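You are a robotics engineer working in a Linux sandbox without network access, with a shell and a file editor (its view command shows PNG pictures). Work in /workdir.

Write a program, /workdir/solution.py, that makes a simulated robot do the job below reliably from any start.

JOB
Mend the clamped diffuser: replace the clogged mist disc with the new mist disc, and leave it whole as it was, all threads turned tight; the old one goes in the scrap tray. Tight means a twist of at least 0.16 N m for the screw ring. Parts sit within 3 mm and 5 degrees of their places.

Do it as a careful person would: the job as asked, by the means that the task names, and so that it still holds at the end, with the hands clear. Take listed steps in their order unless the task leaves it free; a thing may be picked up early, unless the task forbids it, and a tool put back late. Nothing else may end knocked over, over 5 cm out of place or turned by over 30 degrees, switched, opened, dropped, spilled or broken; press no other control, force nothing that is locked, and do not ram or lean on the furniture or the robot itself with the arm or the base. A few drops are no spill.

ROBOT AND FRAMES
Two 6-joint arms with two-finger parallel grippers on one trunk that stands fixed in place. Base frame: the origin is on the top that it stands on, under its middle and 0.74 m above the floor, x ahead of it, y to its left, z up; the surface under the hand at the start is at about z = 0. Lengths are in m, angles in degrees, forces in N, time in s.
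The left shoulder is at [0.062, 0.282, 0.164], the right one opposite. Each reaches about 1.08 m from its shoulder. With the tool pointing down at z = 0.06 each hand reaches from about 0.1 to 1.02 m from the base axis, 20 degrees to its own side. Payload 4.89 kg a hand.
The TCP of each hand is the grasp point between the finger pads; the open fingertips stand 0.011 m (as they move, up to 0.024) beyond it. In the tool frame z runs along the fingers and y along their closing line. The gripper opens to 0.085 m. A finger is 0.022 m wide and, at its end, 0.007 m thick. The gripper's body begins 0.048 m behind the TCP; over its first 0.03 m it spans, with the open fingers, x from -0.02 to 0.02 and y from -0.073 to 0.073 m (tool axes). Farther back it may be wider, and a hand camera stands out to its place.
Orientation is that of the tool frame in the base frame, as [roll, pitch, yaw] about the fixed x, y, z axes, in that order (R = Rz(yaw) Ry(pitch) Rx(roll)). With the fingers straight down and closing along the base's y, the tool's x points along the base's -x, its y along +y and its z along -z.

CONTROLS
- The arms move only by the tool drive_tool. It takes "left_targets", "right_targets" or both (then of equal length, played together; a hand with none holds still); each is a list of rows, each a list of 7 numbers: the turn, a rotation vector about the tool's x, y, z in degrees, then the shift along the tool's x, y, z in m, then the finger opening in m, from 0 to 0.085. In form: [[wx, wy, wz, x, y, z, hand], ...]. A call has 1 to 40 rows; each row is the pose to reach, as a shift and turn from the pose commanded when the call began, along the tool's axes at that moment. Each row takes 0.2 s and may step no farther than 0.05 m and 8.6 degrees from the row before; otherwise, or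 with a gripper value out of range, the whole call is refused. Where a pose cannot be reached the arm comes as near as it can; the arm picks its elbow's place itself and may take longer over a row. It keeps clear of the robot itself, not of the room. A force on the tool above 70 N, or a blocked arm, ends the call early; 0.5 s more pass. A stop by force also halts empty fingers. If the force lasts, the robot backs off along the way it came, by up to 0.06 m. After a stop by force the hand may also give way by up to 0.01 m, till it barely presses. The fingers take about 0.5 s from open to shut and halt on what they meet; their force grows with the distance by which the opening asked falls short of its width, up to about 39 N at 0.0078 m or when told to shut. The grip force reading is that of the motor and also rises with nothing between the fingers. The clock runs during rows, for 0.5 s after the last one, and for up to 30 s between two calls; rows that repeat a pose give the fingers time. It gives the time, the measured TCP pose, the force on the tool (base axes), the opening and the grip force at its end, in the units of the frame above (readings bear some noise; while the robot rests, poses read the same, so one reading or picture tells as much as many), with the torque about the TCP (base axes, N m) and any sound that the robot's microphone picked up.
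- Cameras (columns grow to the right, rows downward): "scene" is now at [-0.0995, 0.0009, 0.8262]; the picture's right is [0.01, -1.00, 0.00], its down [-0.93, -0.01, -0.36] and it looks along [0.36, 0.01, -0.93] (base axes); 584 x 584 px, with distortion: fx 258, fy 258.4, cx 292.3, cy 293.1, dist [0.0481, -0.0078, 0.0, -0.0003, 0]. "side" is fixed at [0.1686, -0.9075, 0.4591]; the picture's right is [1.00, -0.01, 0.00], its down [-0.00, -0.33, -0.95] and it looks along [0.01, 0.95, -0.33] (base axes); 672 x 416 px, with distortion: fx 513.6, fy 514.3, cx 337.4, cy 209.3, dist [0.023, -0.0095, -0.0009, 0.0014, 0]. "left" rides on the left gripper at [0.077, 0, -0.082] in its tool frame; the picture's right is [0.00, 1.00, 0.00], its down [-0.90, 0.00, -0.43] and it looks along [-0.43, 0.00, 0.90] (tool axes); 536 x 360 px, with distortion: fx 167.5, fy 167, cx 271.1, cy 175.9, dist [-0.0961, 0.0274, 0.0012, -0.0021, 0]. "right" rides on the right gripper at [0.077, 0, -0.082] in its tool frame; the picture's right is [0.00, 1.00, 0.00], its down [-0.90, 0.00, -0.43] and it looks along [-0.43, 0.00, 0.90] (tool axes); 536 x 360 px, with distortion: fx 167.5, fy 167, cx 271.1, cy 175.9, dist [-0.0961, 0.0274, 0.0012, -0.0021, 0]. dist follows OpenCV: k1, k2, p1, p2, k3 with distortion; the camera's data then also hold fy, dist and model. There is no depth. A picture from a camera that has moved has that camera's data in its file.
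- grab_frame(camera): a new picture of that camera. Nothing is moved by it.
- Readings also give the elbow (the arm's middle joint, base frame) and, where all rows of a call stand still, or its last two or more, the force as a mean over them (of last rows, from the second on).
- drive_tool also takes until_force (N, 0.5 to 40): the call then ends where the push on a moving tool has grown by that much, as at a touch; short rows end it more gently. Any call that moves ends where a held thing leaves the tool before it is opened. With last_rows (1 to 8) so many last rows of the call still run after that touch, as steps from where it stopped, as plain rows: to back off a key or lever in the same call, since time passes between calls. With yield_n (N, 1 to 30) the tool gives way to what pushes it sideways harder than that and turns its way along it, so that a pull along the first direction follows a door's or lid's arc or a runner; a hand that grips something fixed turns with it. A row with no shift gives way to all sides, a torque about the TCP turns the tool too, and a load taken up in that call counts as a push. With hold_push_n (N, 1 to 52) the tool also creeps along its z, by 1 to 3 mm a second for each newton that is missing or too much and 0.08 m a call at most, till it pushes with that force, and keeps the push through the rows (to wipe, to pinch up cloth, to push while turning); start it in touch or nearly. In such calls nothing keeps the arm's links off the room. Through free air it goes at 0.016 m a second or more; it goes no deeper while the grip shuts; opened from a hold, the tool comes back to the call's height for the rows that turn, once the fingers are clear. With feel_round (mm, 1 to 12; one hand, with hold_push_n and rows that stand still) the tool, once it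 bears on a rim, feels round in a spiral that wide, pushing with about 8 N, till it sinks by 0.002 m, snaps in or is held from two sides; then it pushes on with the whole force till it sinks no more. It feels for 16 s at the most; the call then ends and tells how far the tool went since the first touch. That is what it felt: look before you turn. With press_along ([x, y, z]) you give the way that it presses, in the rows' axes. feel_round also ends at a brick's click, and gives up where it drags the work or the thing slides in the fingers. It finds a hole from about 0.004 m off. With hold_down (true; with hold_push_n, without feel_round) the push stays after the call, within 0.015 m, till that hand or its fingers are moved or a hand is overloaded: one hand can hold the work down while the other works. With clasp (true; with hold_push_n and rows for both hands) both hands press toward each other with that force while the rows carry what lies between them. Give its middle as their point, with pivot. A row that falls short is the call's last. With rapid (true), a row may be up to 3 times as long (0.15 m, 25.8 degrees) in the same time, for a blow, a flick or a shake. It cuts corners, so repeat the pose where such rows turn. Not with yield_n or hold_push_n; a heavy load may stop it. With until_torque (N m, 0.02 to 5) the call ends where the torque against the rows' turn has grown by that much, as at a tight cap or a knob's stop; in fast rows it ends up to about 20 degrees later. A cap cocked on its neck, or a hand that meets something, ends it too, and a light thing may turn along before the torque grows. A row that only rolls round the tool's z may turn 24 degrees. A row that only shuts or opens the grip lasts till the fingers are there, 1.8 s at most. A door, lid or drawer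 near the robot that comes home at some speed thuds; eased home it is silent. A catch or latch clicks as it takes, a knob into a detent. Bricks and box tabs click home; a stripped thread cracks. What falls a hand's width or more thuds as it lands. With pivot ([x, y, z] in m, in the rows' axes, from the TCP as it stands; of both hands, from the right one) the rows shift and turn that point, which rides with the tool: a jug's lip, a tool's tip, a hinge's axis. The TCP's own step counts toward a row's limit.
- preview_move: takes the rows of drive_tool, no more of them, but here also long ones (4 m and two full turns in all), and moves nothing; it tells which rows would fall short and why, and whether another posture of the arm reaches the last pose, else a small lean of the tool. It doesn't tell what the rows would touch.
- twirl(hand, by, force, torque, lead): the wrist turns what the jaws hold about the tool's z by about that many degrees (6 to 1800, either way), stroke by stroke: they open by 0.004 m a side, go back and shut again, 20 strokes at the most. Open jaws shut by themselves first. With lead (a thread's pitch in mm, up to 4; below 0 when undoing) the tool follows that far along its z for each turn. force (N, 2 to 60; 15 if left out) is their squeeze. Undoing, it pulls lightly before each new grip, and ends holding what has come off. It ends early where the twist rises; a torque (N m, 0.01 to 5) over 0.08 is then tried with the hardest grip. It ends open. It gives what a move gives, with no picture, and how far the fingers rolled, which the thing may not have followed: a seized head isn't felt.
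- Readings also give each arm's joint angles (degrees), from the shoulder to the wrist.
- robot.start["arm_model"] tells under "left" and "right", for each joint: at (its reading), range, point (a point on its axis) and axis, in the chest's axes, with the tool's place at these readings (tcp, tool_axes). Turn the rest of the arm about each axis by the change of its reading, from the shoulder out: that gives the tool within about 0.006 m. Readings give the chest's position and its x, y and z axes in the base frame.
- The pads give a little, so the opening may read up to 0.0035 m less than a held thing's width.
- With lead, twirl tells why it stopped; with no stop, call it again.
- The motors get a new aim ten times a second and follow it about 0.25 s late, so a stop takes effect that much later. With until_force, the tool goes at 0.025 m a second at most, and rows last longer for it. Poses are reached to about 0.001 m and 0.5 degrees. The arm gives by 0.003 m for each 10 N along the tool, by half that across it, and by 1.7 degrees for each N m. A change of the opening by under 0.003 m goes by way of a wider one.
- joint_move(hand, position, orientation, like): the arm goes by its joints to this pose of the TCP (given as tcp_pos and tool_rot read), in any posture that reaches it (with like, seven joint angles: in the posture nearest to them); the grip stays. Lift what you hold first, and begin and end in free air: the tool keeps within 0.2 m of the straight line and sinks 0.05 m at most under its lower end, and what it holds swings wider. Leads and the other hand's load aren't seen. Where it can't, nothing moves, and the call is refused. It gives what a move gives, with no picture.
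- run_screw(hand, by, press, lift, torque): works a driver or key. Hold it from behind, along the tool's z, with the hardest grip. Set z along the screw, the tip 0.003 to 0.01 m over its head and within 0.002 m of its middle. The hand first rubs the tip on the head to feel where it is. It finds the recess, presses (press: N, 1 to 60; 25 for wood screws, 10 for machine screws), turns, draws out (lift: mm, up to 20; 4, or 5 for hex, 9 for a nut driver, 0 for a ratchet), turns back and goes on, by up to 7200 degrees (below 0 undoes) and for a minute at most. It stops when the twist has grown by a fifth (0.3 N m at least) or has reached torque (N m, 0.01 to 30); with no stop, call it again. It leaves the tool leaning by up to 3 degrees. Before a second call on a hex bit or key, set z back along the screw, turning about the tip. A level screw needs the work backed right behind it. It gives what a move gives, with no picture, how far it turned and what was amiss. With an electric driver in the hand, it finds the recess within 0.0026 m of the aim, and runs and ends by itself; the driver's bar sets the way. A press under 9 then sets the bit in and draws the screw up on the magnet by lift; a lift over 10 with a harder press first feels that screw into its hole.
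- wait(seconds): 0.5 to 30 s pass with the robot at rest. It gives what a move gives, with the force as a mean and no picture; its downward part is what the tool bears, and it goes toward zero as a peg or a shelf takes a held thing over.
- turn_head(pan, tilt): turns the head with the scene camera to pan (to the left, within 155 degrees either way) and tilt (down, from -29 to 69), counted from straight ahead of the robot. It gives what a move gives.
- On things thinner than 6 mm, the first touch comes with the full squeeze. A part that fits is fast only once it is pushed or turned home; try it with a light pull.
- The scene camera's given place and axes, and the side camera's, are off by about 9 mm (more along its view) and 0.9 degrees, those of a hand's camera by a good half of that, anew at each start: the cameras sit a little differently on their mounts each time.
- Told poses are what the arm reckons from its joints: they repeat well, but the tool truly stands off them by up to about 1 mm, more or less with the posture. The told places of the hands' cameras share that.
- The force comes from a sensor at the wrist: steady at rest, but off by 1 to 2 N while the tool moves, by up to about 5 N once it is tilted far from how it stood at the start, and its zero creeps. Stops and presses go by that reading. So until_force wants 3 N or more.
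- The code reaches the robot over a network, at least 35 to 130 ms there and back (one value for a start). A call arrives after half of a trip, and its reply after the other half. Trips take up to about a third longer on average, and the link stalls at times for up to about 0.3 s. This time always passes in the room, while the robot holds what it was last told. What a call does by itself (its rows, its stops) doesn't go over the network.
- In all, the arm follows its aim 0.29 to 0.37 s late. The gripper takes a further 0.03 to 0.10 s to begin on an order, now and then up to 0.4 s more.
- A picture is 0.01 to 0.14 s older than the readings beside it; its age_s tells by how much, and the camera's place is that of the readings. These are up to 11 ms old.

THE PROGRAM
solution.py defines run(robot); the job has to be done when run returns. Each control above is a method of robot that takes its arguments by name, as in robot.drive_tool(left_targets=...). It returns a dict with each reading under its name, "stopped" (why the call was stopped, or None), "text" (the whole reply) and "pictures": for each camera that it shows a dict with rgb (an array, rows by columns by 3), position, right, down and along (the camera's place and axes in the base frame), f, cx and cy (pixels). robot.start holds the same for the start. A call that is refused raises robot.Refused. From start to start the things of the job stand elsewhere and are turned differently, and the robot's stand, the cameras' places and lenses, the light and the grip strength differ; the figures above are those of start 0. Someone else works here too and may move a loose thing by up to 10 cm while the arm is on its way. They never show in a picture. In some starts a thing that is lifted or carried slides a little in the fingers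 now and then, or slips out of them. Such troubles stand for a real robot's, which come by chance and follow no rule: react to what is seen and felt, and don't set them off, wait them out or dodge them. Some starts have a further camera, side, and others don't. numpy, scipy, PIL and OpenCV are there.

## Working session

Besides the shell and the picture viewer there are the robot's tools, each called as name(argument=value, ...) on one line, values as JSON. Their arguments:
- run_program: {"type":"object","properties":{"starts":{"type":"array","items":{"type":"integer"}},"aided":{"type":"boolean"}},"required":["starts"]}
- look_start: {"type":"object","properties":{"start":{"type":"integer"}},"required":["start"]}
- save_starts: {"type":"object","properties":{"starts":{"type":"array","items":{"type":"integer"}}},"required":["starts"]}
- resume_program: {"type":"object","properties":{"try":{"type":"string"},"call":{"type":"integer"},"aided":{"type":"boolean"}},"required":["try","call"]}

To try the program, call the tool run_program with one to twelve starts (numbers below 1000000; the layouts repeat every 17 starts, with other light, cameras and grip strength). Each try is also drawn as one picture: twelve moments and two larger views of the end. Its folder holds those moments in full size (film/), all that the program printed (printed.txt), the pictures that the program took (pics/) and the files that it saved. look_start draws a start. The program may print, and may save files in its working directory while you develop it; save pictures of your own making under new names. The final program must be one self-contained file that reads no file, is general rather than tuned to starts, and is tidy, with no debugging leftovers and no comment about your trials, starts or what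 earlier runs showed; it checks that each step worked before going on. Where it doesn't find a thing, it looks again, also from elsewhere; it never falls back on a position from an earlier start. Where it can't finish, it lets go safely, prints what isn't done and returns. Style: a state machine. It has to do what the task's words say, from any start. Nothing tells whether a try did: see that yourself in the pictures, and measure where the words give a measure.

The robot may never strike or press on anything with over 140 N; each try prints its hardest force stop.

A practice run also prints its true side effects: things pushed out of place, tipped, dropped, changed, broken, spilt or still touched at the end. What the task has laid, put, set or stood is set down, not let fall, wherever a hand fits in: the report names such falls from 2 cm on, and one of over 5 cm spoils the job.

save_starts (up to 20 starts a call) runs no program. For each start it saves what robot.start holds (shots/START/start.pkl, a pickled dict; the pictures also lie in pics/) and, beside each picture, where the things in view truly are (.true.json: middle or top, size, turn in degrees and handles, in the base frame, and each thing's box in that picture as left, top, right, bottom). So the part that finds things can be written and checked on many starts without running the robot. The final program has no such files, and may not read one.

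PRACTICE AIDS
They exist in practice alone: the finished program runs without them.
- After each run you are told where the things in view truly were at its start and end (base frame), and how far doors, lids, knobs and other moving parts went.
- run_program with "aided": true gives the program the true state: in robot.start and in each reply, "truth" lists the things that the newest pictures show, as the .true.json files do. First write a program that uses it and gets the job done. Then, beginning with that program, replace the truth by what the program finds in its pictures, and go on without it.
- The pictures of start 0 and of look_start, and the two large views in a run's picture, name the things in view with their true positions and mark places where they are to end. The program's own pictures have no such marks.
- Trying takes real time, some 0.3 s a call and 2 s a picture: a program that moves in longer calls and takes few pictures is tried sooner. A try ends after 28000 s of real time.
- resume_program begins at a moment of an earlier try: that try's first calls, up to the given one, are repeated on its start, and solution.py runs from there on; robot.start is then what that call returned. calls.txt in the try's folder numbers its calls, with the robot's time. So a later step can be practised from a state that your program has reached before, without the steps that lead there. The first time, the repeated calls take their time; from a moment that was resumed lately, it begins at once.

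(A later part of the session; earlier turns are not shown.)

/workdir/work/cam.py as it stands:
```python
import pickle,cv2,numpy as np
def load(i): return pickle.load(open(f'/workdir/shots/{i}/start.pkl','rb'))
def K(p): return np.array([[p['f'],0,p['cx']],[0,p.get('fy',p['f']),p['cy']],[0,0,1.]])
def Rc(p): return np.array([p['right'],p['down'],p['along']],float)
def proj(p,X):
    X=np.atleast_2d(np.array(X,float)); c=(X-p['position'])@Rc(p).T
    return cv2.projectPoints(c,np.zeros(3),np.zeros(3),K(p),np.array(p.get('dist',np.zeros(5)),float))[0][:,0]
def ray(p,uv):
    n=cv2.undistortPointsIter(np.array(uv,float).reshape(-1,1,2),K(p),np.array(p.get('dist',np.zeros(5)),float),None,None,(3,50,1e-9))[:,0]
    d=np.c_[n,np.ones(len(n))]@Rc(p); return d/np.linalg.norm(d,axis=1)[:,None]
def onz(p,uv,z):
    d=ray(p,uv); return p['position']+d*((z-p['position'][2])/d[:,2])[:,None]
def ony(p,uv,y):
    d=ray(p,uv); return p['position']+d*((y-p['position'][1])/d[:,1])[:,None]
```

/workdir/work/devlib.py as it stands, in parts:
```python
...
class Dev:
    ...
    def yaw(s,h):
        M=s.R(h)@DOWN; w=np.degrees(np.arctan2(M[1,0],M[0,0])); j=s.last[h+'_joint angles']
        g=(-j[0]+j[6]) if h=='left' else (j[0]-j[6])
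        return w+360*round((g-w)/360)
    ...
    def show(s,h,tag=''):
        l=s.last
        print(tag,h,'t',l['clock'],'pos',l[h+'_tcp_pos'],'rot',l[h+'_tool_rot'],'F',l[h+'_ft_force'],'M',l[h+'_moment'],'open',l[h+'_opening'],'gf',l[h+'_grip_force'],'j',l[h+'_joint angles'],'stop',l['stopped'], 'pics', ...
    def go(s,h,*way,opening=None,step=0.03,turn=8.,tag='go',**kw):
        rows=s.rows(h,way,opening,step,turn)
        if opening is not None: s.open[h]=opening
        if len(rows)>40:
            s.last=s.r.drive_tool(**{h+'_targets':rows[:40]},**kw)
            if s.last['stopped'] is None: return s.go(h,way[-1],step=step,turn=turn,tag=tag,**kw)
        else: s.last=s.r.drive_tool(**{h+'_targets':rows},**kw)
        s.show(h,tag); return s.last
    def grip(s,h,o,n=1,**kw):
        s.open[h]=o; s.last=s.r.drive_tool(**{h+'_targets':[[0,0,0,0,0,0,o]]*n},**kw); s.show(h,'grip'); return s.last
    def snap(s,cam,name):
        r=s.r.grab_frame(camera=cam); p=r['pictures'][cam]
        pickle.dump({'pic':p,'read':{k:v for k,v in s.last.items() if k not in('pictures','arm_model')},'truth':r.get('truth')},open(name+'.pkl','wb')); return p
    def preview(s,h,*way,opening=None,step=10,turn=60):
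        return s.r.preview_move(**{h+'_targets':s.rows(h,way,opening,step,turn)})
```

```bash
cd /workdir; ls -R runs/002_start0 | head -60; cut -c1-600 runs/002_start0/printed.txt | head -50; cat runs/002_start0/calls.txt | cut -c1-200
```

```text
runs/002_start0:
a0.pkl
a1.pkl
a1s.pkl
a2.pkl
a3.pkl
calls.txt
film
film.png
pics
printed.txt
solution.py

runs/002_start0/film:
00_0s.png
01_0s.png
02_7s.png
03_7s.png
04_7s.png
05_7s.png
06_13s.png
07_13s.png
08_13s.png
09_13s.png
10_16s.png
11_16s.png

runs/002_start0/pics:
000_left.json
000_left.png
000_right.json
000_right.png
000_scene.json
000_scene.png
000_side.json
000_side.png
005_left.json
005_left.png
006_left.json
006_left.png
008_left.json
008_left.png
009_side.json
009_side.png
020_left.json
020_left.png
022_left.json
022_left.png
[{'name': 'mist disc', 'centre': [0.049, 0.184, 0.009], 'size': [0.024, 0.024, 0.018], 'yaw': -109.0, 'tilt': 0, 'foot_top_z': [0.0, 0.018]}, {'name': 'diffuser chimney', 'centre': [0.12, 0.05, 0.108], 'size': [0.06, 0.06, 0.064], 'yaw': -90.0, 'tilt': 0, 'foot_top_z': [0.076, 0.14]}, {'name': 'scrap tray', 'top': [0.17, -0.23, 0.004], 'size': [0.124, 0.094], 'yaw': -94.0}, {'name': 'kitchen roll', 'centre': [0.51, 0.36, 0.115], 'size': [0.112, 0.112, 0.23], 'yaw': -50.0, 'tilt': 0, 'foot_top_z': [0.0, 0.23]}, {'name': 'leaflet', 'centre': [0.377, -0.037, 0.133], 'size': [0.42, 0.193, 0.265], 
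{'stopped': None, 'text': 'every row is in reach', 'every row is in reach': '', 'truth': [{'name': 'mist disc', 'centre': [0.049, 0.184, 0.009], 'size': [0.024, 0.024, 0.018], 'yaw': -109.0, 'tilt': 0, 'foot_top_z': [0.0, 0.018]}, {'name': 'diffuser chimney', 'centre': [0.12, 0.05, 0.108], 'size': [0.06, 0.06, 0.064], 'yaw': -90.0, 'tilt': 0, 'foot_top_z': [0.076, 0.14]}, {'name': 'scrap tray', 'top': [0.17, -0.23, 0.004], 'size': [0.124, 0.094], 'yaw': -94.0}, {'name': 'kitchen roll', 'centre': [0.51, 0.36, 0.115], 'size': [0.112, 0.112, 0.23], 'yaw': -50.0, 'tilt': 0, 'foot_top_z': [0.0, 0.2
go right t 3.0 pos [0.5004, -0.4004, 0.4003] rot [179.8, 0.0, 180.0] F [0.6, 0.0, 0.1] M [0.0, 0.09, -0.02] open 0.0853 gf 0.0 j [-15.2, -9.1, 0.0, 90.5, 81.3, 89.8, -15.2] stop None pics []
clock: 3.0
left_tcp_pos: [0.5156, 0.2935, 0.4093]
left_tool_rot: [180.0, 0.1, -180.0]
left_ft_force: [0.0, 0.1, -0.6]
left_moment: [-0.01, -0.01, 0.0]
left_opening: 0.0853
left_grip_force: 0.0
left_joint angles: [-1.0, -4.6, 0.0, 85.2, 80.8, 90.0, -1.0]
left_elbow: [0.0262, 0.4121, 0.5879]
right_tcp_pos: [0.5004, -0.4004, 0.4003]
right_tool_rot: [179.8, 0.0, 180.0]
right_ft_force: [0.6, 0.0, 0.1]
right_moment: [0.0, 0.09, -0.02]
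right_opening: 0.0853
right_grip_force: 0.0
right_joint angles: [-15.2, -9.1, 0.0, 90.5, 81.3, 89.8, -15.2]
right_elbow: [-0.003, -0.396, 0.5842]
right joints allow a turn about the tool's z of: [190.0, -160.0]
chest position: [-0.0, 0.0001, 0.164]
chest axes: [[1.0, 0.0, 0.0], [0.0, 1.0, 0.0], [0.0, 0.0, 1.0]]
head pan, tilt: [0.8, 68.8] ['stopped', 'text', 'clock', 'left_tcp_pos', 'left_tool_rot', 'left_ft_force', 'left_moment', 'left_opening', 'left_grip_force', 'left_joint angles', 'left_elbow', 'right_tcp_pos', 'right_tool_rot', 'right_ft_force', 'right_moment', 'right_opening', 'right_grip_force', 'right_joint angles', 'right_elbow', "right joints allow a turn about the tool's z of", 'chest position', 'chest axes', 'head pan, tilt', 'truth', 'pictures']
go left t 7.1 pos [0.12, 0.0504, 0.3002] rot [179.7, 0.1, 120.1] F [-0.5, 0.1, 0.1] M [-0.01, -0.07, -0.02] open 0.0853 gf 0.1 j [60.0, -19.5, 0.0, 112.8, 93.4, 90.3, 0.1] stop None pics []
{'stopped': None, 'text': 'taken', 'taken': '', 'truth': [{'name': 'mist disc', 'centre': [0.049, 0.184, 0.009], 'size': [0.024, 0.024, 0.018], 'yaw': -109.0, 'tilt': 0, 'foot_top_z': [0.0, 0.018]}, {'name': 'screw ring', 'centre': [0.12, 0.05, 0.09], 'size': [0.046, 0.046, 0.022], 'yaw': -90.0, 'tilt': 0, 'foot_top_z': [0.079, 0.101]}, {'name': 'diffuser chimney', 'centre': [0.12, 0.05, 0.108], 'size': [0.06, 0.06, 0.064], 'yaw': -90.0, 'tilt': 0, 'foot_top_z': [0.076, 0.14]}, {'name': 'clogged mist disc', 'centre': [0.12, 0.05, 0.089], 'size': [0.024, 0.024, 0.018], 'yaw': -90.0, 'tilt': 0, 
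go left t 9.0 pos [0.1193, 0.0493, 0.1803] rot [-179.7, -0.1, 120.2] F [-0.2, 0.0, -0.2] M [-0.01, -0.03, 0.01] open 0.0853 gf 0.0 j [59.8, -15.1, 0.0, 127.9, 112.6, 89.7, 0.0] stop None pics []
0.13 0.085 1 left hand would fall short: row 13 (row 13: joint 6 at its end (1 is at the shoulder); short by 0.001 m and 4.0 degrees; another posture of the arm reaches the last pose)
0.13 0.085 -1 left hand would fall short: row 13 (row 13: joint 6 at its end (1 is at the shoulder); short by 0.001 m and 4.0 degrees; another posture of the arm reaches the last pose)
0.13 0.05 1 left hand would fall short: row 13 (row 13: joint 6 at its end (1 is at the shoulder); short by 0.001 m and 4.0 degrees; another posture of the arm reaches the last pose)
0.13 0.05 -1 left hand would fall short: row 13 (row 13: joint 6 at its end (1 is at the shoulder); short by 0.001 m and 4.0 degrees; another posture of the arm reaches the last pose)
0.09 0.085 1 left hand would fall short: row 13 (row 13: joint 6 at its end (1 is at the shoulder); short by 0.001 m and 4.0 degrees; another posture of the arm reaches the last pose)
0.09 0.085 -1 left hand would fall short: row 13 (row 13: joint 6 at its end (1 is at the shoulder); short by 0.001 m and 4.0 degrees; another posture of the arm reaches the last pose)
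0.09 0.05 1 left hand would fall short: row 13 (row 13: joint 6 at its end (1 is at the shoulder); short by 0.001 m and 4.0 degrees; another posture of the arm reaches the last pose)
0.09 0.05 -1 left hand would fall short: row 13 (row 13: joint 6 at its end (1 is at the shoulder); short by 0.001 m and 4.0 degrees; another posture of the arm reaches the last pose)
go left t 13.1 pos [0.1194, 0.0499, 0.1801] rot [-180.0, 0.1, -150.5] F [-0.4, -0.7, 0.1] M [0.1, -0.05, -0.01] open 0.0853 gf 0.0 j [60.0, -15.2, 0.0, 128.0, 112.8, 90.1, 89.5] stop None pics []
go left t 15.7 pos [0.1202, 0.0505, 0.1802] rot [179.9, 0.0, -79.7] F [-0.3, -0.2, 0.4] M [0.02, -0.07, 0.0] open 0.0853 gf 0.0 j [59.7, -15.2, 0.0, 128.0, 112.7, 89.9, 160.1] stop None pics []
1 0.1 s preview_move
2 3.0 s drive_tool
3 7.1 s drive_tool
4 7.2 s grab_frame
5 7.3 s grab_frame
6 9.0 s drive_tool
7 9.1 s grab_frame
8 9.2 s grab_frame
9 9.3 s preview_move
10 9.4 s preview_move
11 9.5 s preview_move
12 9.6 s preview_move
13 9.7 s preview_move
14 9.8 s preview_move
15 9.9 s preview_move
16 10.0 s preview_move
17 13.1 s drive_tool
18 13.2 s grab_frame
19 15.7 s drive_tool
20 15.8 s grab_frame
```

View /workdir/runs/002_start0/film.png

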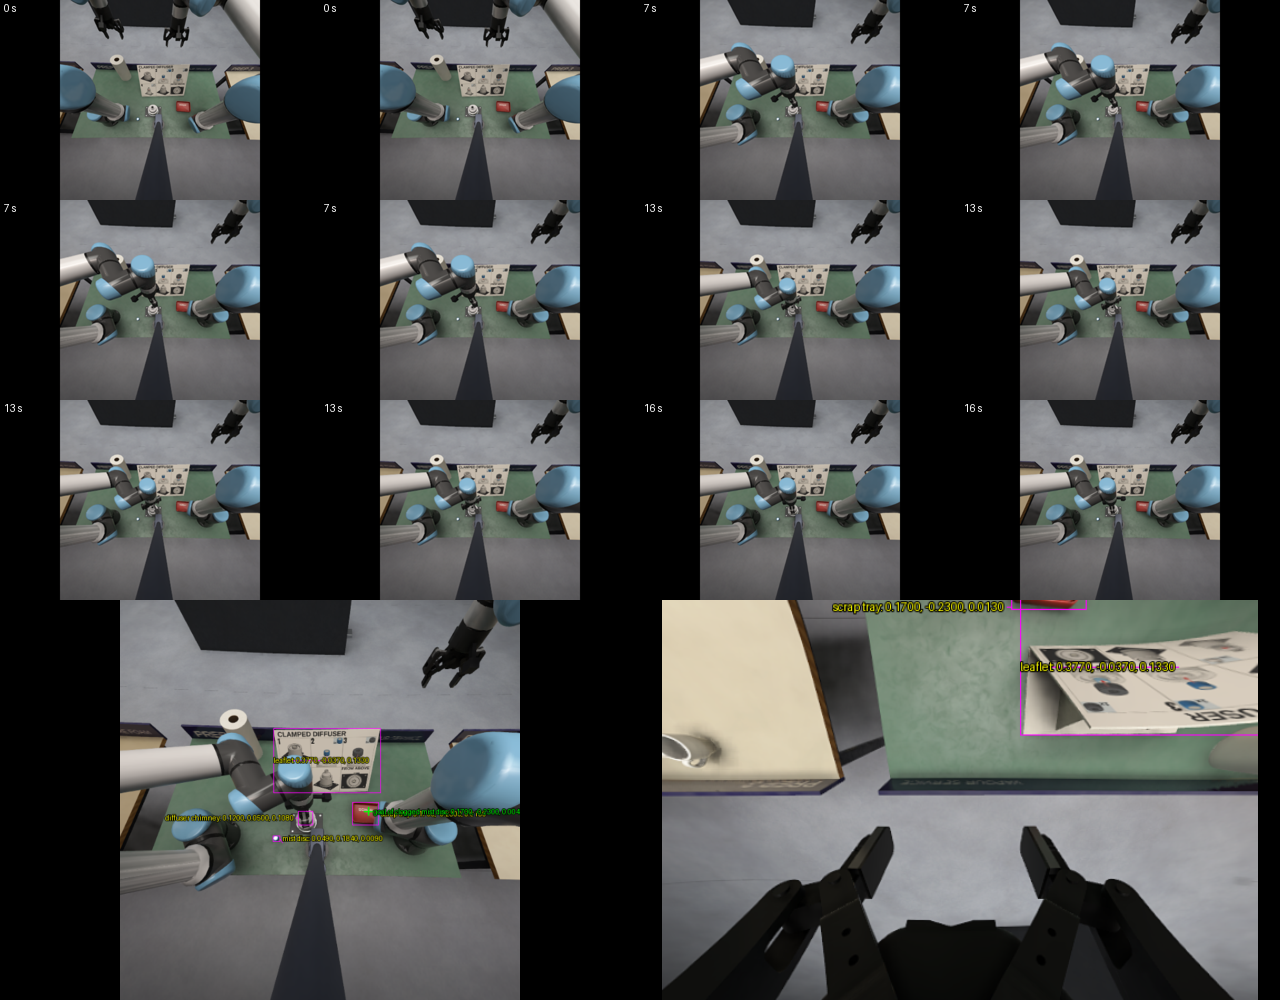

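```bash
cd /workdir; cat >> work/cam.py <<'E'
def sheet(run,names,out,cols=2,scale=1.5,crop=None,gain=1.0):
    ims=[]
    for n in names:
        p=pickle.load(open(f'/workdir/runs/{run}/{n}.pkl','rb'))['pic']
        im=p['rgb'][:,:,::-1]
        if crop: im=im[crop[1]:crop[3],crop[0]:crop[2]]
        im=cv2.convertScaleAbs(cv2.resize(im,None,fx=scale,fy=scale,interpolation=cv2.INTER_CUBIC),alpha=gain)
        if ims: im=cv2.resize(im,ims[0].shape[1::-1])
        cv2.putText(im,n,(5,20),0,0.7,(0,0,255),2); ims.append(im)
    while len(ims)%cols: ims.append(ims[0]*0)
    cv2.imwrite('/workdir/work/'+out,np.vstack([np.hstack(ims[i:i+cols]) for i in range(0,len(ims),cols)]))
E
cd work; python3 -c "
from cam import *
sheet('002_start0',['a0','a1','a2','a3','a1s'],'v.png',cols=2,scale=1.5)"
```

```text
(no output)
```

View /workdir/work/v.png

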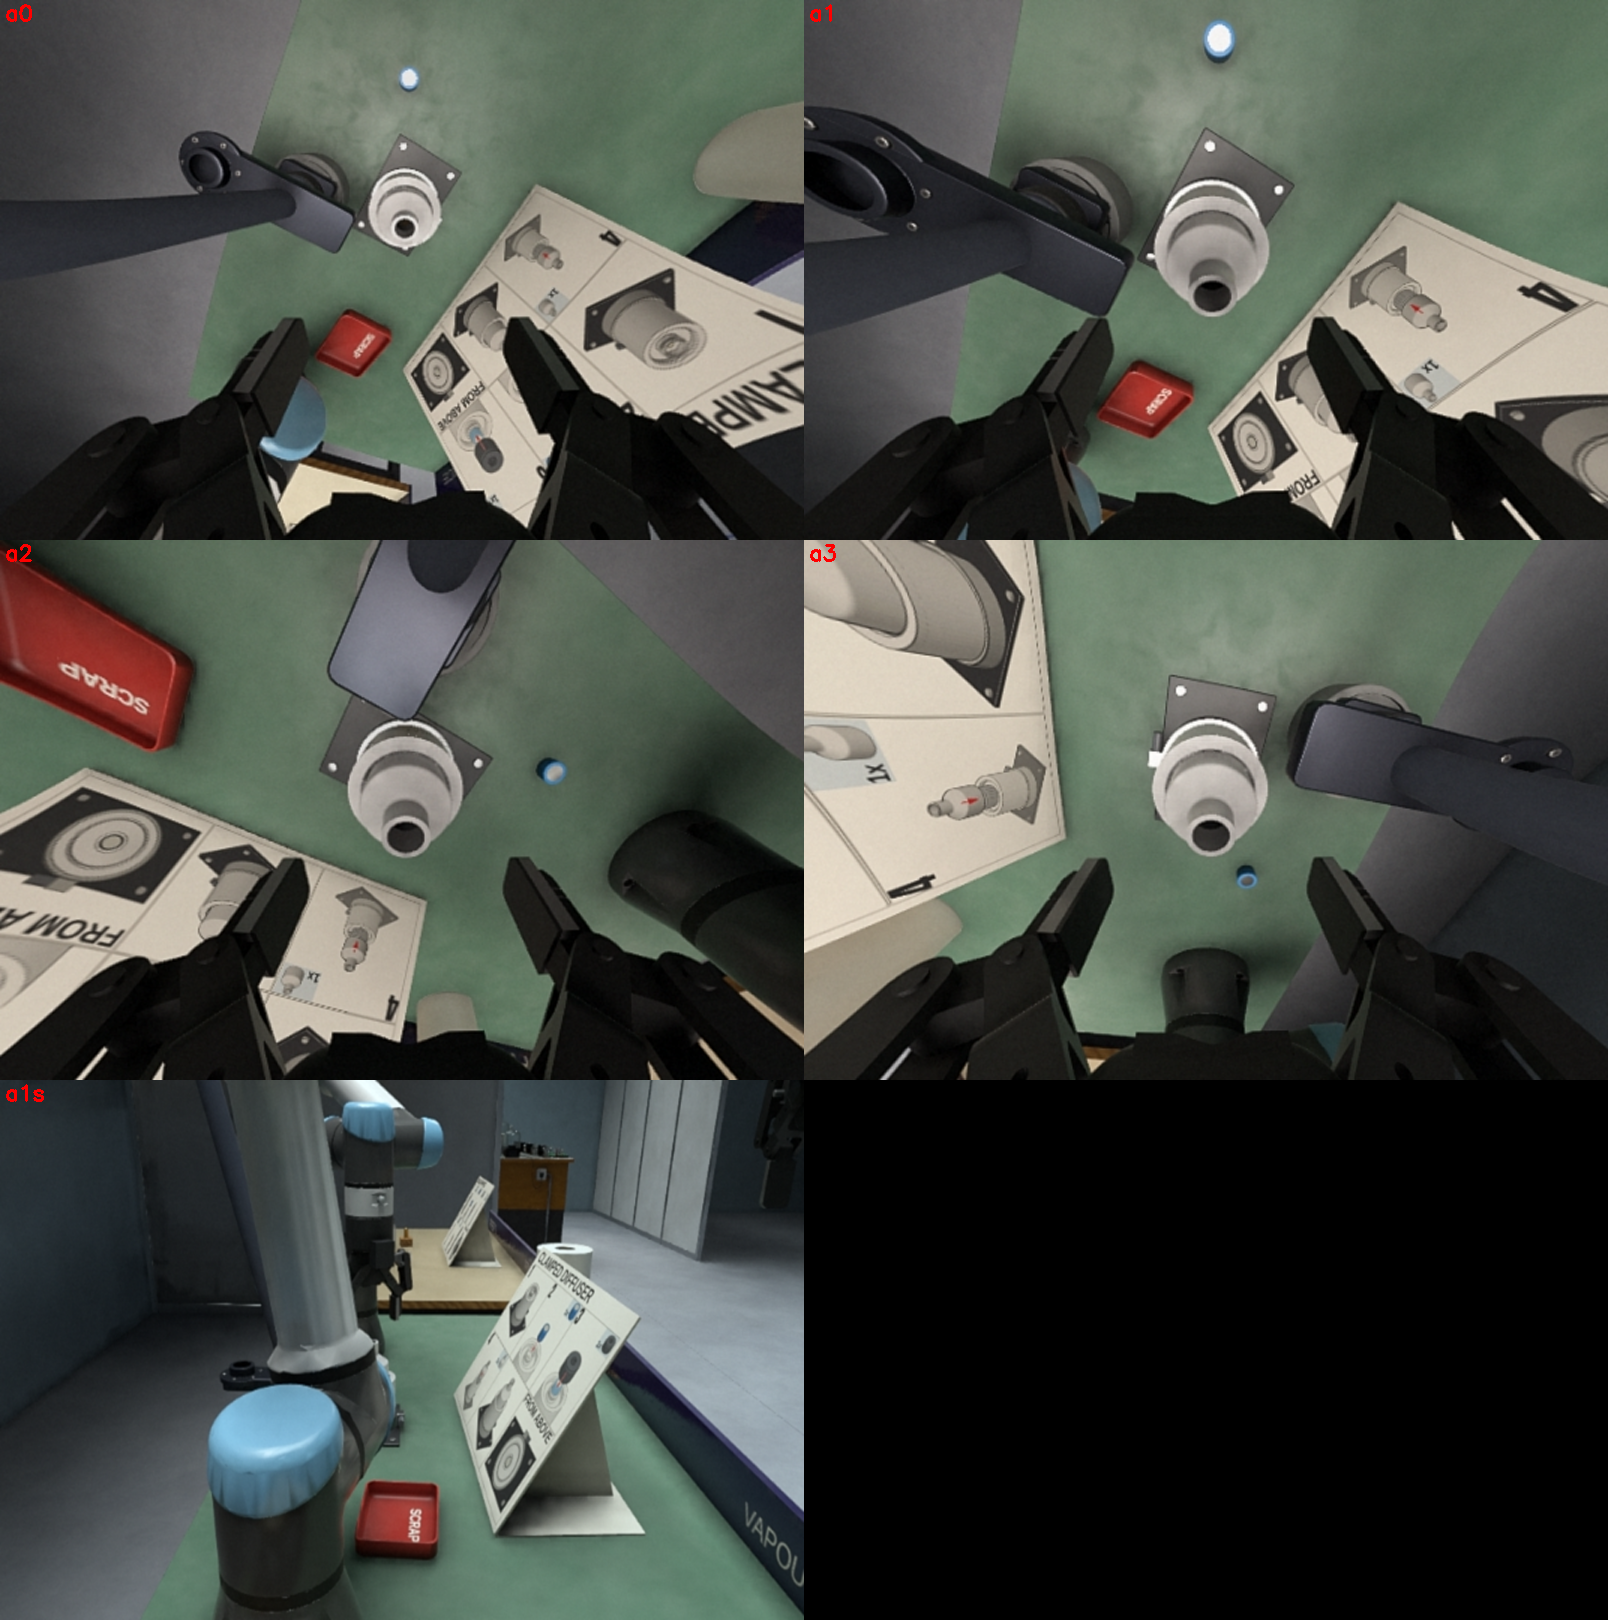

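```bash
cd /workdir; cat >> work/devlib.py <<'E'
    def truth(s,*names):
        r=s.r.grab_frame(camera='left')
        for t in r.get('truth') or []:
            if any(n in t['name'] for n in names): print('   TRUE',t['name'],t.get('centre'),t.get('yaw'),t.get('tilt'))
    def tell(s):
        print('   TEXT',[l for l in s.last['text'].split('\n') if not l.startswith(('left_','right_','chest','head','clock'))])
E
cat work/devlib.py - > solution.py <<'E'
def run(robot):
    d=Dev(robot); L='left'; X,Y=0.12,0.05; W=-153
    d.go(L,(0.3,0.15,0.35,-60),(X,Y,0.3,-120),(X,Y,0.18,W))
    d.go(L,(X,Y,0.18,W)); d.snap(L,'b0')
    d.go(L,(X,Y,0.108,W),opening=0.078,step=0.015,until_force=8); d.snap(L,'b1')
    d.grip(L,0.055); d.snap(L,'b2')
    d.go(L,(X,Y,0.118,W),step=0.003,until_force=15); d.tell()
    d.go(L,(X,Y,0.16,W),step=0.01); d.snap(L,'b3')
    d.go(L,(0.19,0.17,0.16,W)); d.go(L,(0.19,0.17,0.045,W)); d.snap(L,'b4')
    d.go(L,(0.19,0.17,0.025,W),step=0.002,until_force=4); d.tell()
    d.grip(L,0.08)
    d.go(L,(0.19,0.17,0.11,W)); d.snap(L,'b5'); d.truth('chimney')
    d.go(L,(0.19,0.17,0.16,W),(X,Y,0.16,W)); d.go(L,(X,Y,0.14,W)); d.snap(L,'b6')
    d.go(L,(X,Y,0.105,W),opening=0.058,step=0.01,until_force=8); d.snap(L,'b7')
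    d.grip(L,0.04); d.snap(L,'b8')
    for k in range(3):
        d.last=robot.twirl(hand=L,by=-360,force=25,lead=-2); d.show(L,'twirl'); d.tell(); d.truth('ring')
        if d.last['left_grip_force']>5: break
    d.snap(L,'b9')
E
```

```text
(no output)
```

run_program(starts=[0], aided=true)

```text
start 0: the program ran to its end; ended at 122 s after 32 calls; force stops 0; side effects: mist ring is still touched; picture: runs/003_start0/film.png
truly, at the start (base frame, m): mist disc middle [0.049, 0.184, 0.009], turned -109.0 degrees; diffuser chimney middle [0.12, 0.05, 0.108], turned -90.0 degrees; scrap tray top [0.17, -0.23, 0.004], turned -94.0 degrees; kitchen roll middle [0.51, 0.36, 0.115], turned -50.0 degrees; leaflet middle [0.377, -0.037, 0.133], turned -88.0 degrees
truly, at the end (base frame, m): mist disc middle [0.049, 0.184, 0.009], turned -109.0 degrees; screw ring middle [0.12, 0.05, 0.102], turned -90.0 degrees; diffuser chimney middle [0.189, 0.17, 0.032], turned -90.0 degrees; clogged mist disc middle [0.12, 0.05, 0.089], turned -90.0 degrees; scrap tray top [0.17, -0.23, 0.004], turned -94.0 degrees; leaflet middle [0.377, -0.037, 0.133], turned -88.0 degrees; scrap tray middle [0.17, -0.23, 0.013], turned -94.0 degrees
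ded pose now lies on the row's line, as far along as the tool got pics []
   TEXT ["left joints allow a turn about the tool's z of: [50.0, -290.0]", "stopped in row 9 (left hand): the force on the tool changed by as much as was asked; the commanded pose now lies on the row's line, as far along as the tool got"]
grip left t 21.4 pos [0.1893, 0.1702, 0.0324] rot [179.9, -0.1, 27.1] F [0.0, 0.1, 0.3] M [0.0, -0.02, 0.0] open 0.0799 gf 0.1 j [34.3, -14.0, 0.0, 154.4, 140.5, 90.1, -118.7] stop None pics []
go left t 22.7 pos [0.1907, 0.1698, 0.1102] rot [-179.7, 0.0, 27.1] F [-0.2, -0.2, -0.5] M [0.03, -0.04, -0.01] open 0.0799 gf 0.0 j [34.2, -27.0, 0.0, 146.0, 118.7, 90.2, -118.7] stop None pics []
   TRUE diffuser chimney [0.189, 0.17, 0.032] -90.0 0
go left t 25.0 pos [0.1195, 0.0502, 0.1605] rot [-179.9, 0.1, 27.1] F [0.5, 0.1, -0.4] M [-0.01, 0.08, 0.01] open 0.0799 gf 0.1 j [59.8, -13.8, 0.0, 130.2, 116.3, 89.9, -93.1] stop None pics []
go left t 25.9 pos [0.12, 0.05, 0.1391] rot [179.9, -0.2, 26.6] F [0.1, -0.7, 0.1] M [0.11, 0.0, 0.01] open 0.0799 gf 0.1 j [60.0, -12.0, 0.0, 132.4, 120.6, 90.2, -93.4] stop None pics []
go left t 28.1 pos [0.12, 0.0497, 0.1057] rot [-180.0, 0.2, 27.1] F [0.0, 0.4, 0.2] M [-0.04, 0.01, 0.01] open 0.0581 gf 0.0 j [59.7, -8.4, 0.0, 135.6, 127.1, 89.8, -93.2] stop None pics []
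grip left t 29.3 pos [0.1199, 0.0499, 0.1059] rot [-180.0, 0.2, 27.1] F [-0.4, 0.5, 1.2] M [-0.01, -0.05, 0.01] open 0.0456 gf 22.0 j [59.7, -8.5, 0.0, 135.6, 127.1, 89.8, -93.2] stop None pics []
twirl left t 54.2 pos [0.1202, 0.05, 0.1078] rot [-179.9, 0.1, -152.7] F [0.0, -0.4, 0.5] M [0.05, -0.01, -0.01] open 0.0677 gf 0.0 j [59.9, -8.7, 0.0, 135.4, 126.8, 90.1, 87.2] stop None pics []
   TEXT ['fingers rolled: -360.0', 'strokes: 3']
   TRUE screw ring [0.12, 0.05, 0.092] -90.0 0
twirl left t 89.0 pos [0.12, 0.0497, 0.1108] rot [179.8, 0.2, -152.5] F [0.1, 0.5, -0.1] M [-0.07, 0.02, 0.0] open 0.0677 gf 0.2 j [60.0, -8.9, 0.0, 135.0, 125.9, 90.2, 87.5] stop None pics []
   TEXT ['fingers rolled: -360.0', 'strokes: 3']
   TRUE screw ring [0.12, 0.05, 0.094] -90.0 0
twirl left t 121.6 pos [0.1205, 0.0498, 0.12] rot [179.6, -0.2, -152.7] F [0.1, -0.1, -1.1] M [0.01, 0.01, -0.01] open 0.0456 gf 38.6 j [59.7, -9.8, 0.0, 134.0, 123.8, 89.9, 87.0] stop it has come off its thread and is still held pics []
   TEXT ['fingers rolled: -360.0', 'strokes: 3', 'stopped: it has come off its thread and is still held']
   TRUE screw ring [0.12, 0.05, 0.102] -90.0 0
```

```bash
cd /workdir; head -16 runs/003_start0/printed.txt | cut -c1-260; cd work; python3 -c "
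from cam import *
sheet('003_start0',['b1','b2','b3','b4','b5','b6','b7','b8','b9'],'v.png',cols=3,scale=2,crop=(120,60,420,340))"
```

```text
go left t 5.1 pos [0.1196, 0.0501, 0.1803] rot [179.8, -0.1, 27.2] F [-0.1, -0.2, -0.2] M [0.04, -0.02, 0.01] open 0.0853 gf 0.0 j [59.9, -15.3, 0.0, 128.1, 113.0, 90.1, -92.9] stop None pics []
go left t 6.0 pos [0.1197, 0.05, 0.1798] rot [-179.9, 0.4, 26.6] F [0.7, 0.8, 0.4] M [-0.11, 0.1, 0.0] open 0.0853 gf 0.1 j [59.6, -15.2, 0.0, 128.1, 112.7, 89.6, -93.8] stop None pics []
go left t 9.7 pos [0.1206, 0.0505, 0.1082] rot [180.0, -0.1, 27.1] F [-0.4, 0.6, 0.1] M [-0.08, -0.07, 0.01] open 0.0785 gf 0.1 j [59.8, -8.8, 0.0, 135.4, 126.5, 90.1, -93.1] stop None pics []
grip left t 11.1 pos [0.1206, 0.0506, 0.1084] rot [180.0, -0.1, 27.1] F [-0.7, 0.7, 0.4] M [-0.09, -0.11, 0.0] open 0.0595 gf 18.6 j [59.8, -8.9, 0.0, 135.4, 126.5, 90.1, -93.1] stop None pics []
go left t 12.7 pos [0.1204, 0.0499, 0.1177] rot [180.0, -0.1, 27.1] F [0.1, -0.6, -1.1] M [0.09, 0.0, -0.01] open 0.0595 gf 18.7 j [59.9, -9.7, 0.0, 134.4, 124.7, 90.1, -93.0] stop None pics []
   TEXT ["left joints allow a turn about the tool's z of: [80.0, -260.0]"]
go left t 14.4 pos [0.1199, 0.05, 0.1603] rot [180.0, -0.1, 27.1] F [0.3, -0.2, -1.1] M [0.04, 0.03, -0.03] open 0.0595 gf 18.8 j [59.9, -13.7, 0.0, 130.2, 116.4, 90.1, -93.0] stop None pics []
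go left t 16.2 pos [0.19, 0.1698, 0.1596] rot [180.0, -0.1, 27.1] F [-0.5, -0.8, -0.3] M [0.11, -0.08, 0.0] open 0.0595 gf 18.9 j [34.2, -31.8, 0.0, 140.2, 108.4, 90.1, -118.7] stop None pics []
go left t 17.7 pos [0.1897, 0.1699, 0.0459] rot [180.0, 0.2, 26.6] F [-0.5, -0.2, -0.3] M [0.03, -0.09, 0.01] open 0.0595 gf 18.3 j [34.0, -17.0, 0.0, 153.1, 136.0, 89.8, -119.4] stop None pics []
go left t 20.3 pos [0.1893, 0.1702, 0.0324] rot [179.9, -0.2, 27.1] F [-0.1, 0.1, 0.7] M [-0.01, -0.04, 0.0] open 0.0595 gf 18.6 j [34.3, -14.0, 0.0, 154.4, 140.5, 90.1, -118.7] stop stopped in row 9 (left hand): the force on the tool changed by as much as was
   TEXT ["left joints allow a turn about the tool's z of: [50.0, -290.0]", "stopped in row 9 (left hand): the force on the tool changed by as much as was asked; the commanded pose now lies on the row's line, as far along as the tool got"]
grip left t 21.4 pos [0.1893, 0.1702, 0.0324] rot [179.9, -0.1, 27.1] F [0.0, 0.1, 0.3] M [0.0, -0.02, 0.0] open 0.0799 gf 0.1 j [34.3, -14.0, 0.0, 154.4, 140.5, 90.1, -118.7] stop None pics []
go left t 22.7 pos [0.1907, 0.1698, 0.1102] rot [-179.7, 0.0, 27.1] F [-0.2, -0.2, -0.5] M [0.03, -0.04, -0.01] open 0.0799 gf 0.0 j [34.2, -27.0, 0.0, 146.0, 118.7, 90.2, -118.7] stop None pics []
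   TRUE diffuser chimney [0.189, 0.17, 0.032] -90.0 0
go left t 25.0 pos [0.1195, 0.0502, 0.1605] rot [-179.9, 0.1, 27.1] F [0.5, 0.1, -0.4] M [-0.01, 0.08, 0.01] open 0.0799 gf 0.1 j [59.8, -13.8, 0.0, 130.2, 116.3, 89.9, -93.1] stop None pics []
go left t 25.9 pos [0.12, 0.05, 0.1391] rot [179.9, -0.2, 26.6] F [0.1, -0.7, 0.1] M [0.11, 0.0, 0.01] open 0.0799 gf 0.1 j [60.0, -12.0, 0.0, 132.4, 120.6, 90.2, -93.4] stop None pics []
```

View /workdir/work/v.png

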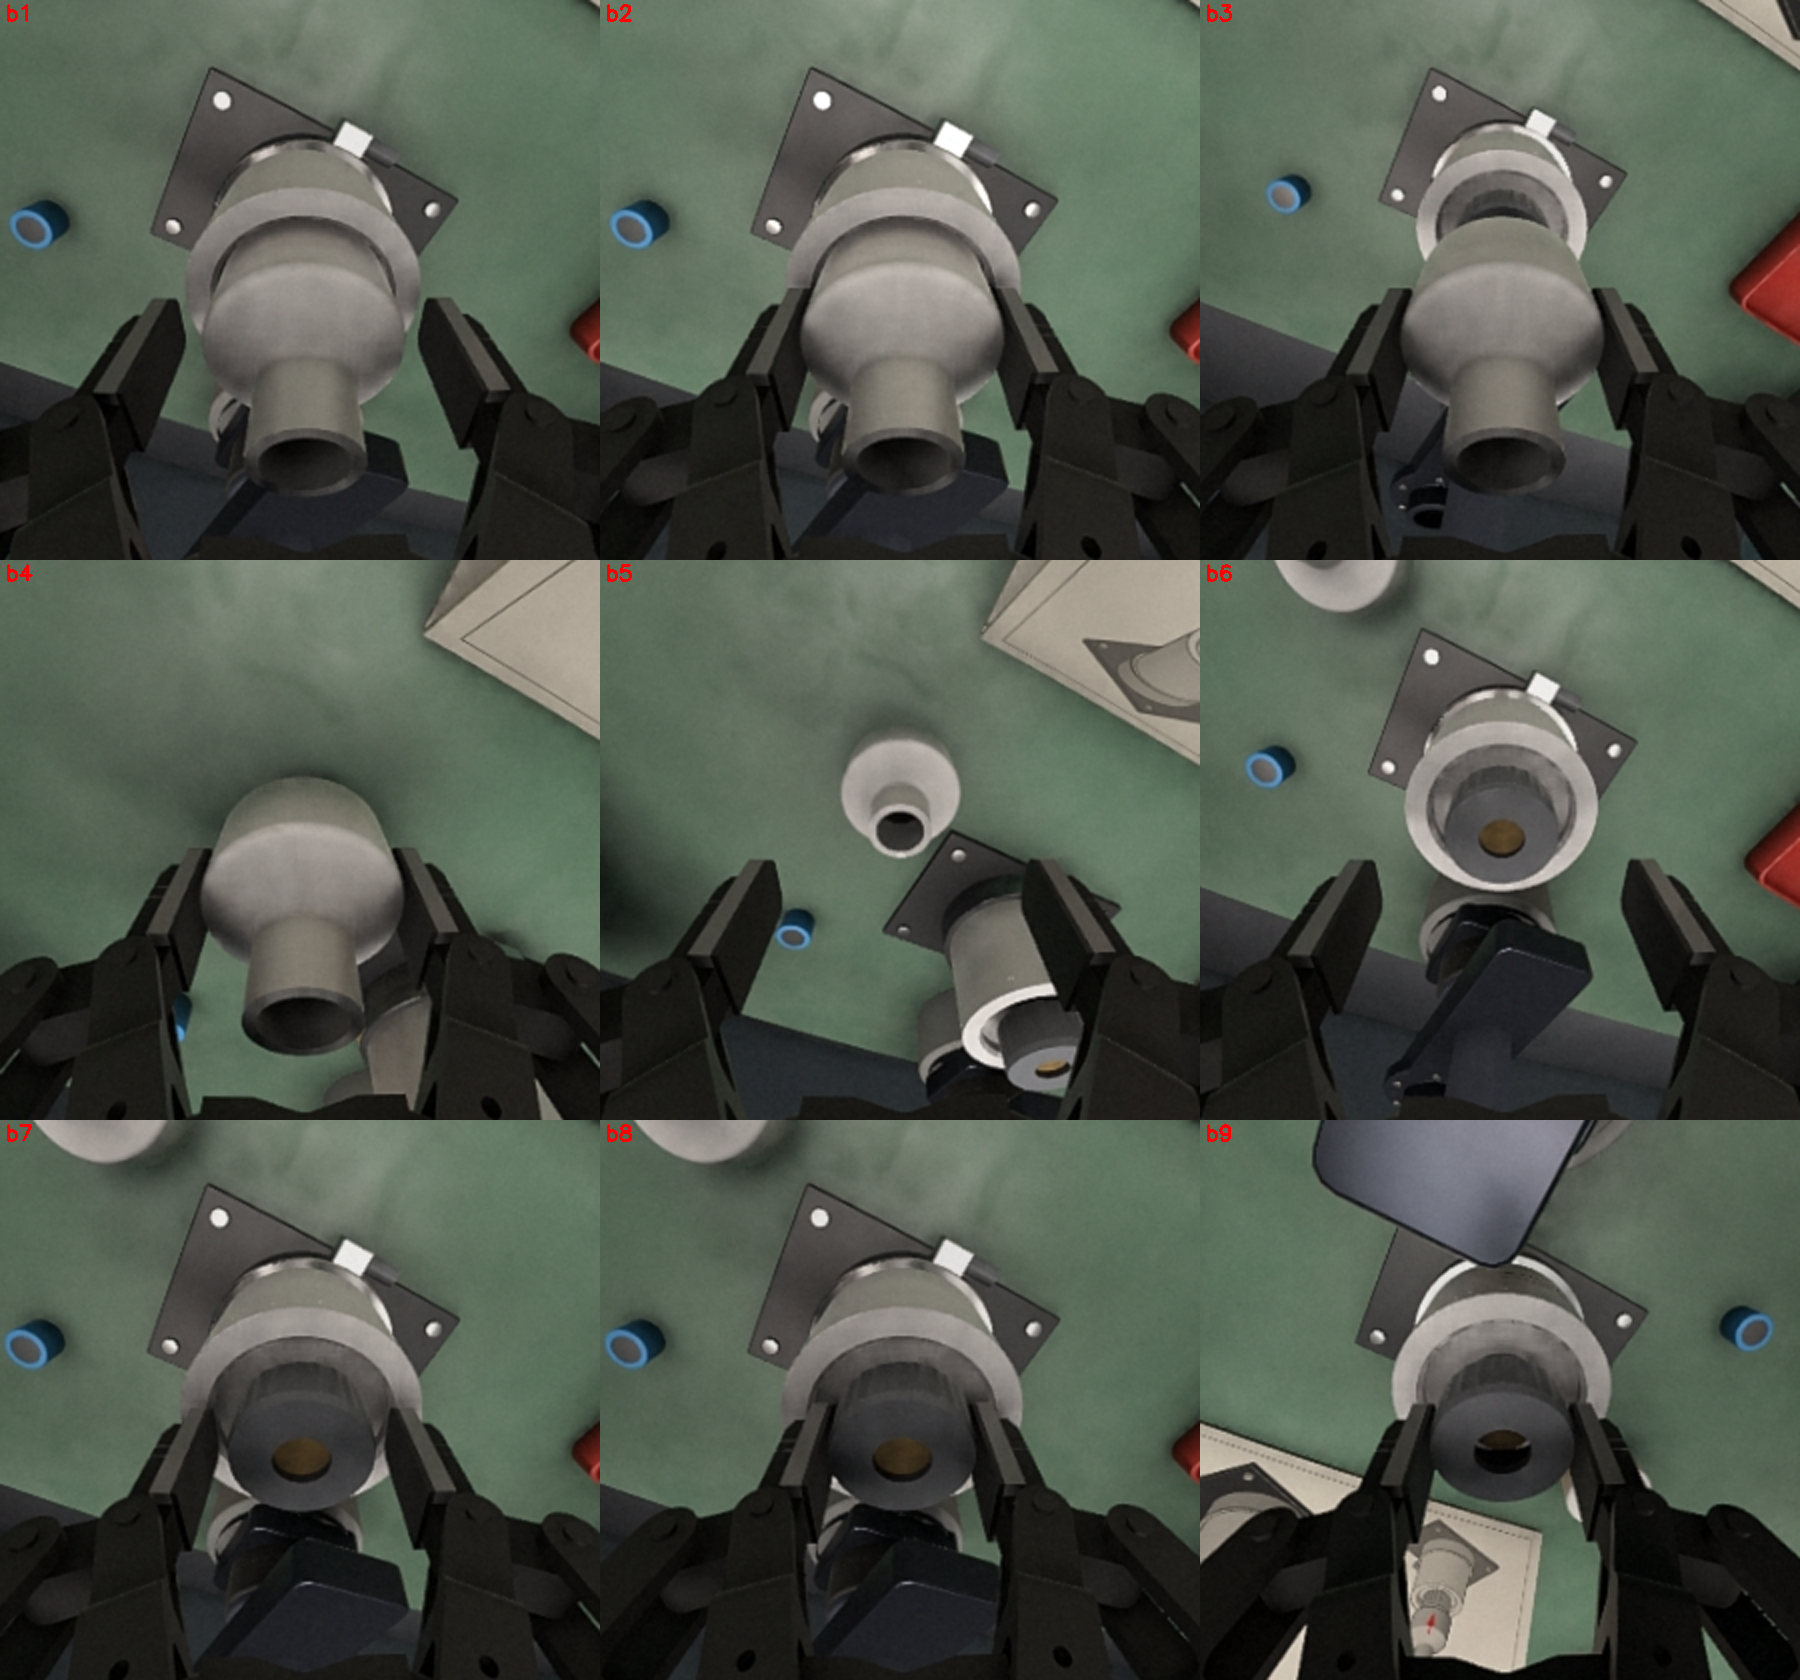

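```bash
cd /workdir; cat work/devlib.py - > solution.py <<'E'
def run(robot):
    d=Dev(robot); L='left'; X,Y=0.12,0.05; W=-153; d.open[L]=0.038
    w=d.yaw(L)
    d.go(L,(X,Y,0.145,w),step=0.006); d.snap(L,'c0')
    d.go(L,(X,Y,0.16,W)); d.snap(L,'c1')
    d.go(L,(0.2,0.075,0.16,W),(0.21,0.08,0.04,W))
    d.go(L,(0.21,0.08,0.015,W),step=0.002,until_force=4)
    d.grip(L,0.06); d.go(L,(0.21,0.08,0.08,W)); d.snap(L,'c2'); d.truth('ring')
    d.go(L,(0.21,0.08,0.14,W),(X,Y,0.14,W)); d.snap(L,'c3')
    d.go(L,(X,Y,0.113,W),opening=0.036,step=0.01,until_force=6); d.snap(L,'c4')
    d.grip(L,0.019); d.snap(L,'c5')
    d.go(L,(X,Y,0.125,W),step=0.003,until_force=15)
    d.go(L,(X,Y,0.15,W)); d.snap(L,'c6')
    d.go(L,(0.18,-0.05,0.16,W),(0.17,-0.23,0.1,W)); d.snap(L,'c7')
    d.go(L,(0.17,-0.23,0.045,W))
    d.go(L,(0.17,-0.23,0.02,W),step=0.002,until_force=4)
    d.grip(L,0.04); d.go(L,(0.17,-0.23,0.09,W)); d.snap(L,'c8'); d.truth('clog')
    d.go(L,(0.17,-0.2,0.17,W),(0.18,-0.05,0.17,W),(X,Y,0.17,W),(X,Y,0.13,W),opening=0.085); d.snap(L,'c9')
    r=d.preview(L,(X,Y,0.17,W),(0.049,0.184,0.17,-120),(0.049,0.184,0.1,-120),(0.049,0.184,0.06,-120),(0.049,0.184,0.027,-120)); print(r['text'])
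E
```

```text
(no output)
```

resume_program(try="003_start0", call=32, aided=true)

```text
start 0: the program ran to its end; ended at 156 s after 30 calls; force stops 0; side effects: none; picture: runs/004_start0/film.png
truly, at the start (base frame, m): mist disc middle [0.049, 0.184, 0.009], turned -109.0 degrees; diffuser chimney middle [0.12, 0.05, 0.108], turned -90.0 degrees; scrap tray top [0.17, -0.23, 0.004], turned -94.0 degrees; kitchen roll middle [0.51, 0.36, 0.115], turned -50.0 degrees; leaflet middle [0.377, -0.037, 0.133], turned -88.0 degrees
truly, at the end (base frame, m): mist disc middle [0.049, 0.184, 0.009], turned -109.0 degrees; screw ring middle [0.211, 0.08, 0.011], turned 90.0 degrees; diffuser chimney middle [0.189, 0.17, 0.032], turned -90.0 degrees; clogged mist disc middle [0.17, -0.229, 0.013], turned -90.0 degrees; scrap tray top [0.17, -0.23, 0.004], turned -94.0 degrees; leaflet middle [0.377, -0.037, 0.133], turned -88.0 degrees; scrap tray middle [0.17, -0.23, 0.013], turned -94.0 degrees
 0.01] open 0.0595 gf 0.1 j [60.0, -12.1, 0.0, 132.4, 120.6, 90.2, -93.4] stop None pics []
go left t 139.8 pos [0.1202, 0.0504, 0.1128] rot [-180.0, 0.4, 27.1] F [-0.4, -0.6, -0.2] M [0.1, -0.05, 0.01] open 0.0357 gf 0.1 j [59.5, -9.4, 0.0, 135.0, 125.6, 89.6, -93.4] stop None pics []
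grip left t 141.0 pos [0.1202, 0.0504, 0.1129] rot [-180.0, 0.4, 27.1] F [-0.5, 0.0, -0.5] M [0.02, -0.08, 0.01] open 0.0235 gf 14.7 j [59.5, -9.4, 0.0, 135.0, 125.6, 89.6, -93.4] stop None pics []
go left t 142.8 pos [0.1202, 0.05, 0.125] rot [-179.7, -0.2, 27.1] F [-0.4, -0.2, -0.8] M [0.03, -0.04, -0.02] open 0.0231 gf 15.5 j [60.0, -10.4, 0.0, 133.6, 122.9, 90.2, -92.9] stop None pics []
go left t 143.7 pos [0.1196, 0.0502, 0.15] rot [179.8, 0.0, 27.1] F [-0.3, -0.1, -0.7] M [0.02, -0.04, -0.02] open 0.0231 gf 14.9 j [59.8, -13.1, 0.0, 131.4, 118.6, 90.0, -93.1] stop None pics []
go left t 146.8 pos [0.1697, -0.2308, 0.0992] rot [179.8, 0.0, 27.1] F [0.0, 0.5, -1.1] M [-0.08, 0.0, 0.01] open 0.0231 gf 15.2 j [68.7, 28.9, 0.0, 90.9, 120.0, 90.0, -84.2] stop None pics []
go left t 148.0 pos [0.1696, -0.2292, 0.0454] rot [-179.7, -0.2, 26.6] F [0.2, -0.6, -0.5] M [0.08, 0.03, 0.01] open 0.0231 gf 14.9 j [68.7, 32.9, 0.0, 93.6, 126.2, 90.2, -84.7] stop None pics []
go left t 149.6 pos [0.1698, -0.2294, 0.0402] rot [179.8, 0.1, 26.6] F [0.4, -0.6, 0.1] M [0.06, 0.03, 0.0] open 0.0231 gf 15.1 j [68.7, 33.1, 0.0, 94.2, 127.6, 90.0, -84.7] stop stopped in row 5 (left hand): the force on the tool changed by as much as was asked; the commanded pose now lies on the row's line, as far along as the tool got pics []
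grip left t 150.7 pos [0.1697, -0.2293, 0.0402] rot [179.8, 0.1, 27.1] F [-0.2, -0.8, -0.2] M [0.11, -0.03, 0.01] open 0.0394 gf 0.1 j [68.7, 33.1, 0.0, 94.2, 127.6, 90.0, -84.2] stop None pics []
go left t 151.8 pos [0.1708, -0.2302, 0.0902] rot [-179.8, 0.3, 26.6] F [0.3, 0.0, -1.0] M [0.01, 0.05, -0.01] open 0.0394 gf 0.1 j [68.5, 29.6, 0.0, 91.3, 120.7, 89.7, -84.9] stop None pics []
   TRUE clogged mist disc [0.17, -0.229, 0.013] -90.0 0
go left t 155.8 pos [0.1182, 0.0499, 0.1294] rot [-179.9, -0.3, 27.1] F [-0.3, -0.3, -0.9] M [0.06, -0.05, 0.0] open 0.0847 gf 0.0 j [60.3, -11.0, 0.0, 133.3, 122.3, 90.3, -92.6] stop None pics []
left hand would fall short: row 5 (row 5: the arm would meet the robot's body; short by 0.017 m and 0.0 degrees; no clear posture reaches the last pose from here; it does with the tool turned by [7.0, 13.0, 0.0] degrees about the base axes)
```

```bash
cd /workdir; head -9 runs/004_start0/printed.txt | cut -c1-200; cd work; python3 -c "
from cam import *
sheet('004_start0',['c1','c2','c3','c4','c5','c6','c7','c8','c9'],'v.png',cols=3,scale=2.5,crop=(160,80,380,280))"
```

```text
go left t 123.5 pos [0.1201, 0.0504, 0.1455] rot [-179.7, 0.1, -152.7] F [-0.1, 0.2, -1.8] M [-0.03, -0.02, -0.03] open 0.0456 gf 38.6 j [59.8, -12.7, 0.0, 131.9, 119.5, 90.0, 87.1] stop None pics []
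go left t 129.0 pos [0.1198, 0.0501, 0.1594] rot [-179.5, 0.2, 27.1] F [-0.5, 0.1, -1.1] M [-0.01, -0.08, -0.02] open 0.0456 gf 38.3 j [59.8, -13.4, 0.0, 129.9, 116.0, 89.8, -93.1] stop None pics []
go left t 131.4 pos [0.2104, 0.0799, 0.0404] rot [179.8, -0.1, 27.1] F [-0.7, -0.3, -0.2] M [0.04, -0.1, 0.01] open 0.0456 gf 38.4 j [45.1, 0.4, 0.0, 141.2, 141.8, 90.0, -107.9] stop None pics []
go left t 133.6 pos [0.2102, 0.0795, 0.0296] rot [179.8, -0.1, 27.1] F [0.2, -0.4, 0.0] M [0.02, 0.0, 0.01] open 0.0456 gf 38.1 j [45.1, 2.2, 0.0, 141.9, 144.3, 90.0, -107.9] stop stopped in row 8 (le
grip left t 134.7 pos [0.2102, 0.0796, 0.0295] rot [179.8, -0.1, 27.1] F [0.0, 0.3, -0.5] M [-0.05, -0.01, 0.01] open 0.0595 gf 0.1 j [45.1, 2.2, 0.0, 141.9, 144.3, 90.0, -107.9] stop None pics []
go left t 135.8 pos [0.2098, 0.08, 0.0803] rot [-179.7, 0.1, 27.1] F [-0.8, -0.3, -1.6] M [0.05, -0.12, -0.02] open 0.0595 gf 0.0 j [45.0, -5.7, 0.0, 138.0, 132.0, 90.0, -107.8] stop None pics []
   TRUE screw ring [0.211, 0.08, 0.011] 90.0 0
go left t 137.9 pos [0.1199, 0.0501, 0.14] rot [179.8, -0.2, 26.6] F [0.1, 0.1, -0.5] M [-0.01, 0.01, 0.01] open 0.0595 gf 0.1 j [60.0, -12.1, 0.0, 132.4, 120.6, 90.2, -93.4] stop None pics []
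go left t 139.8 pos [0.1202, 0.0504, 0.1128] rot [-180.0, 0.4, 27.1] F [-0.4, -0.6, -0.2] M [0.1, -0.05, 0.01] open 0.0357 gf 0.1 j [59.5, -9.4, 0.0, 135.0, 125.6, 89.6, -93.4] stop None pics []
```

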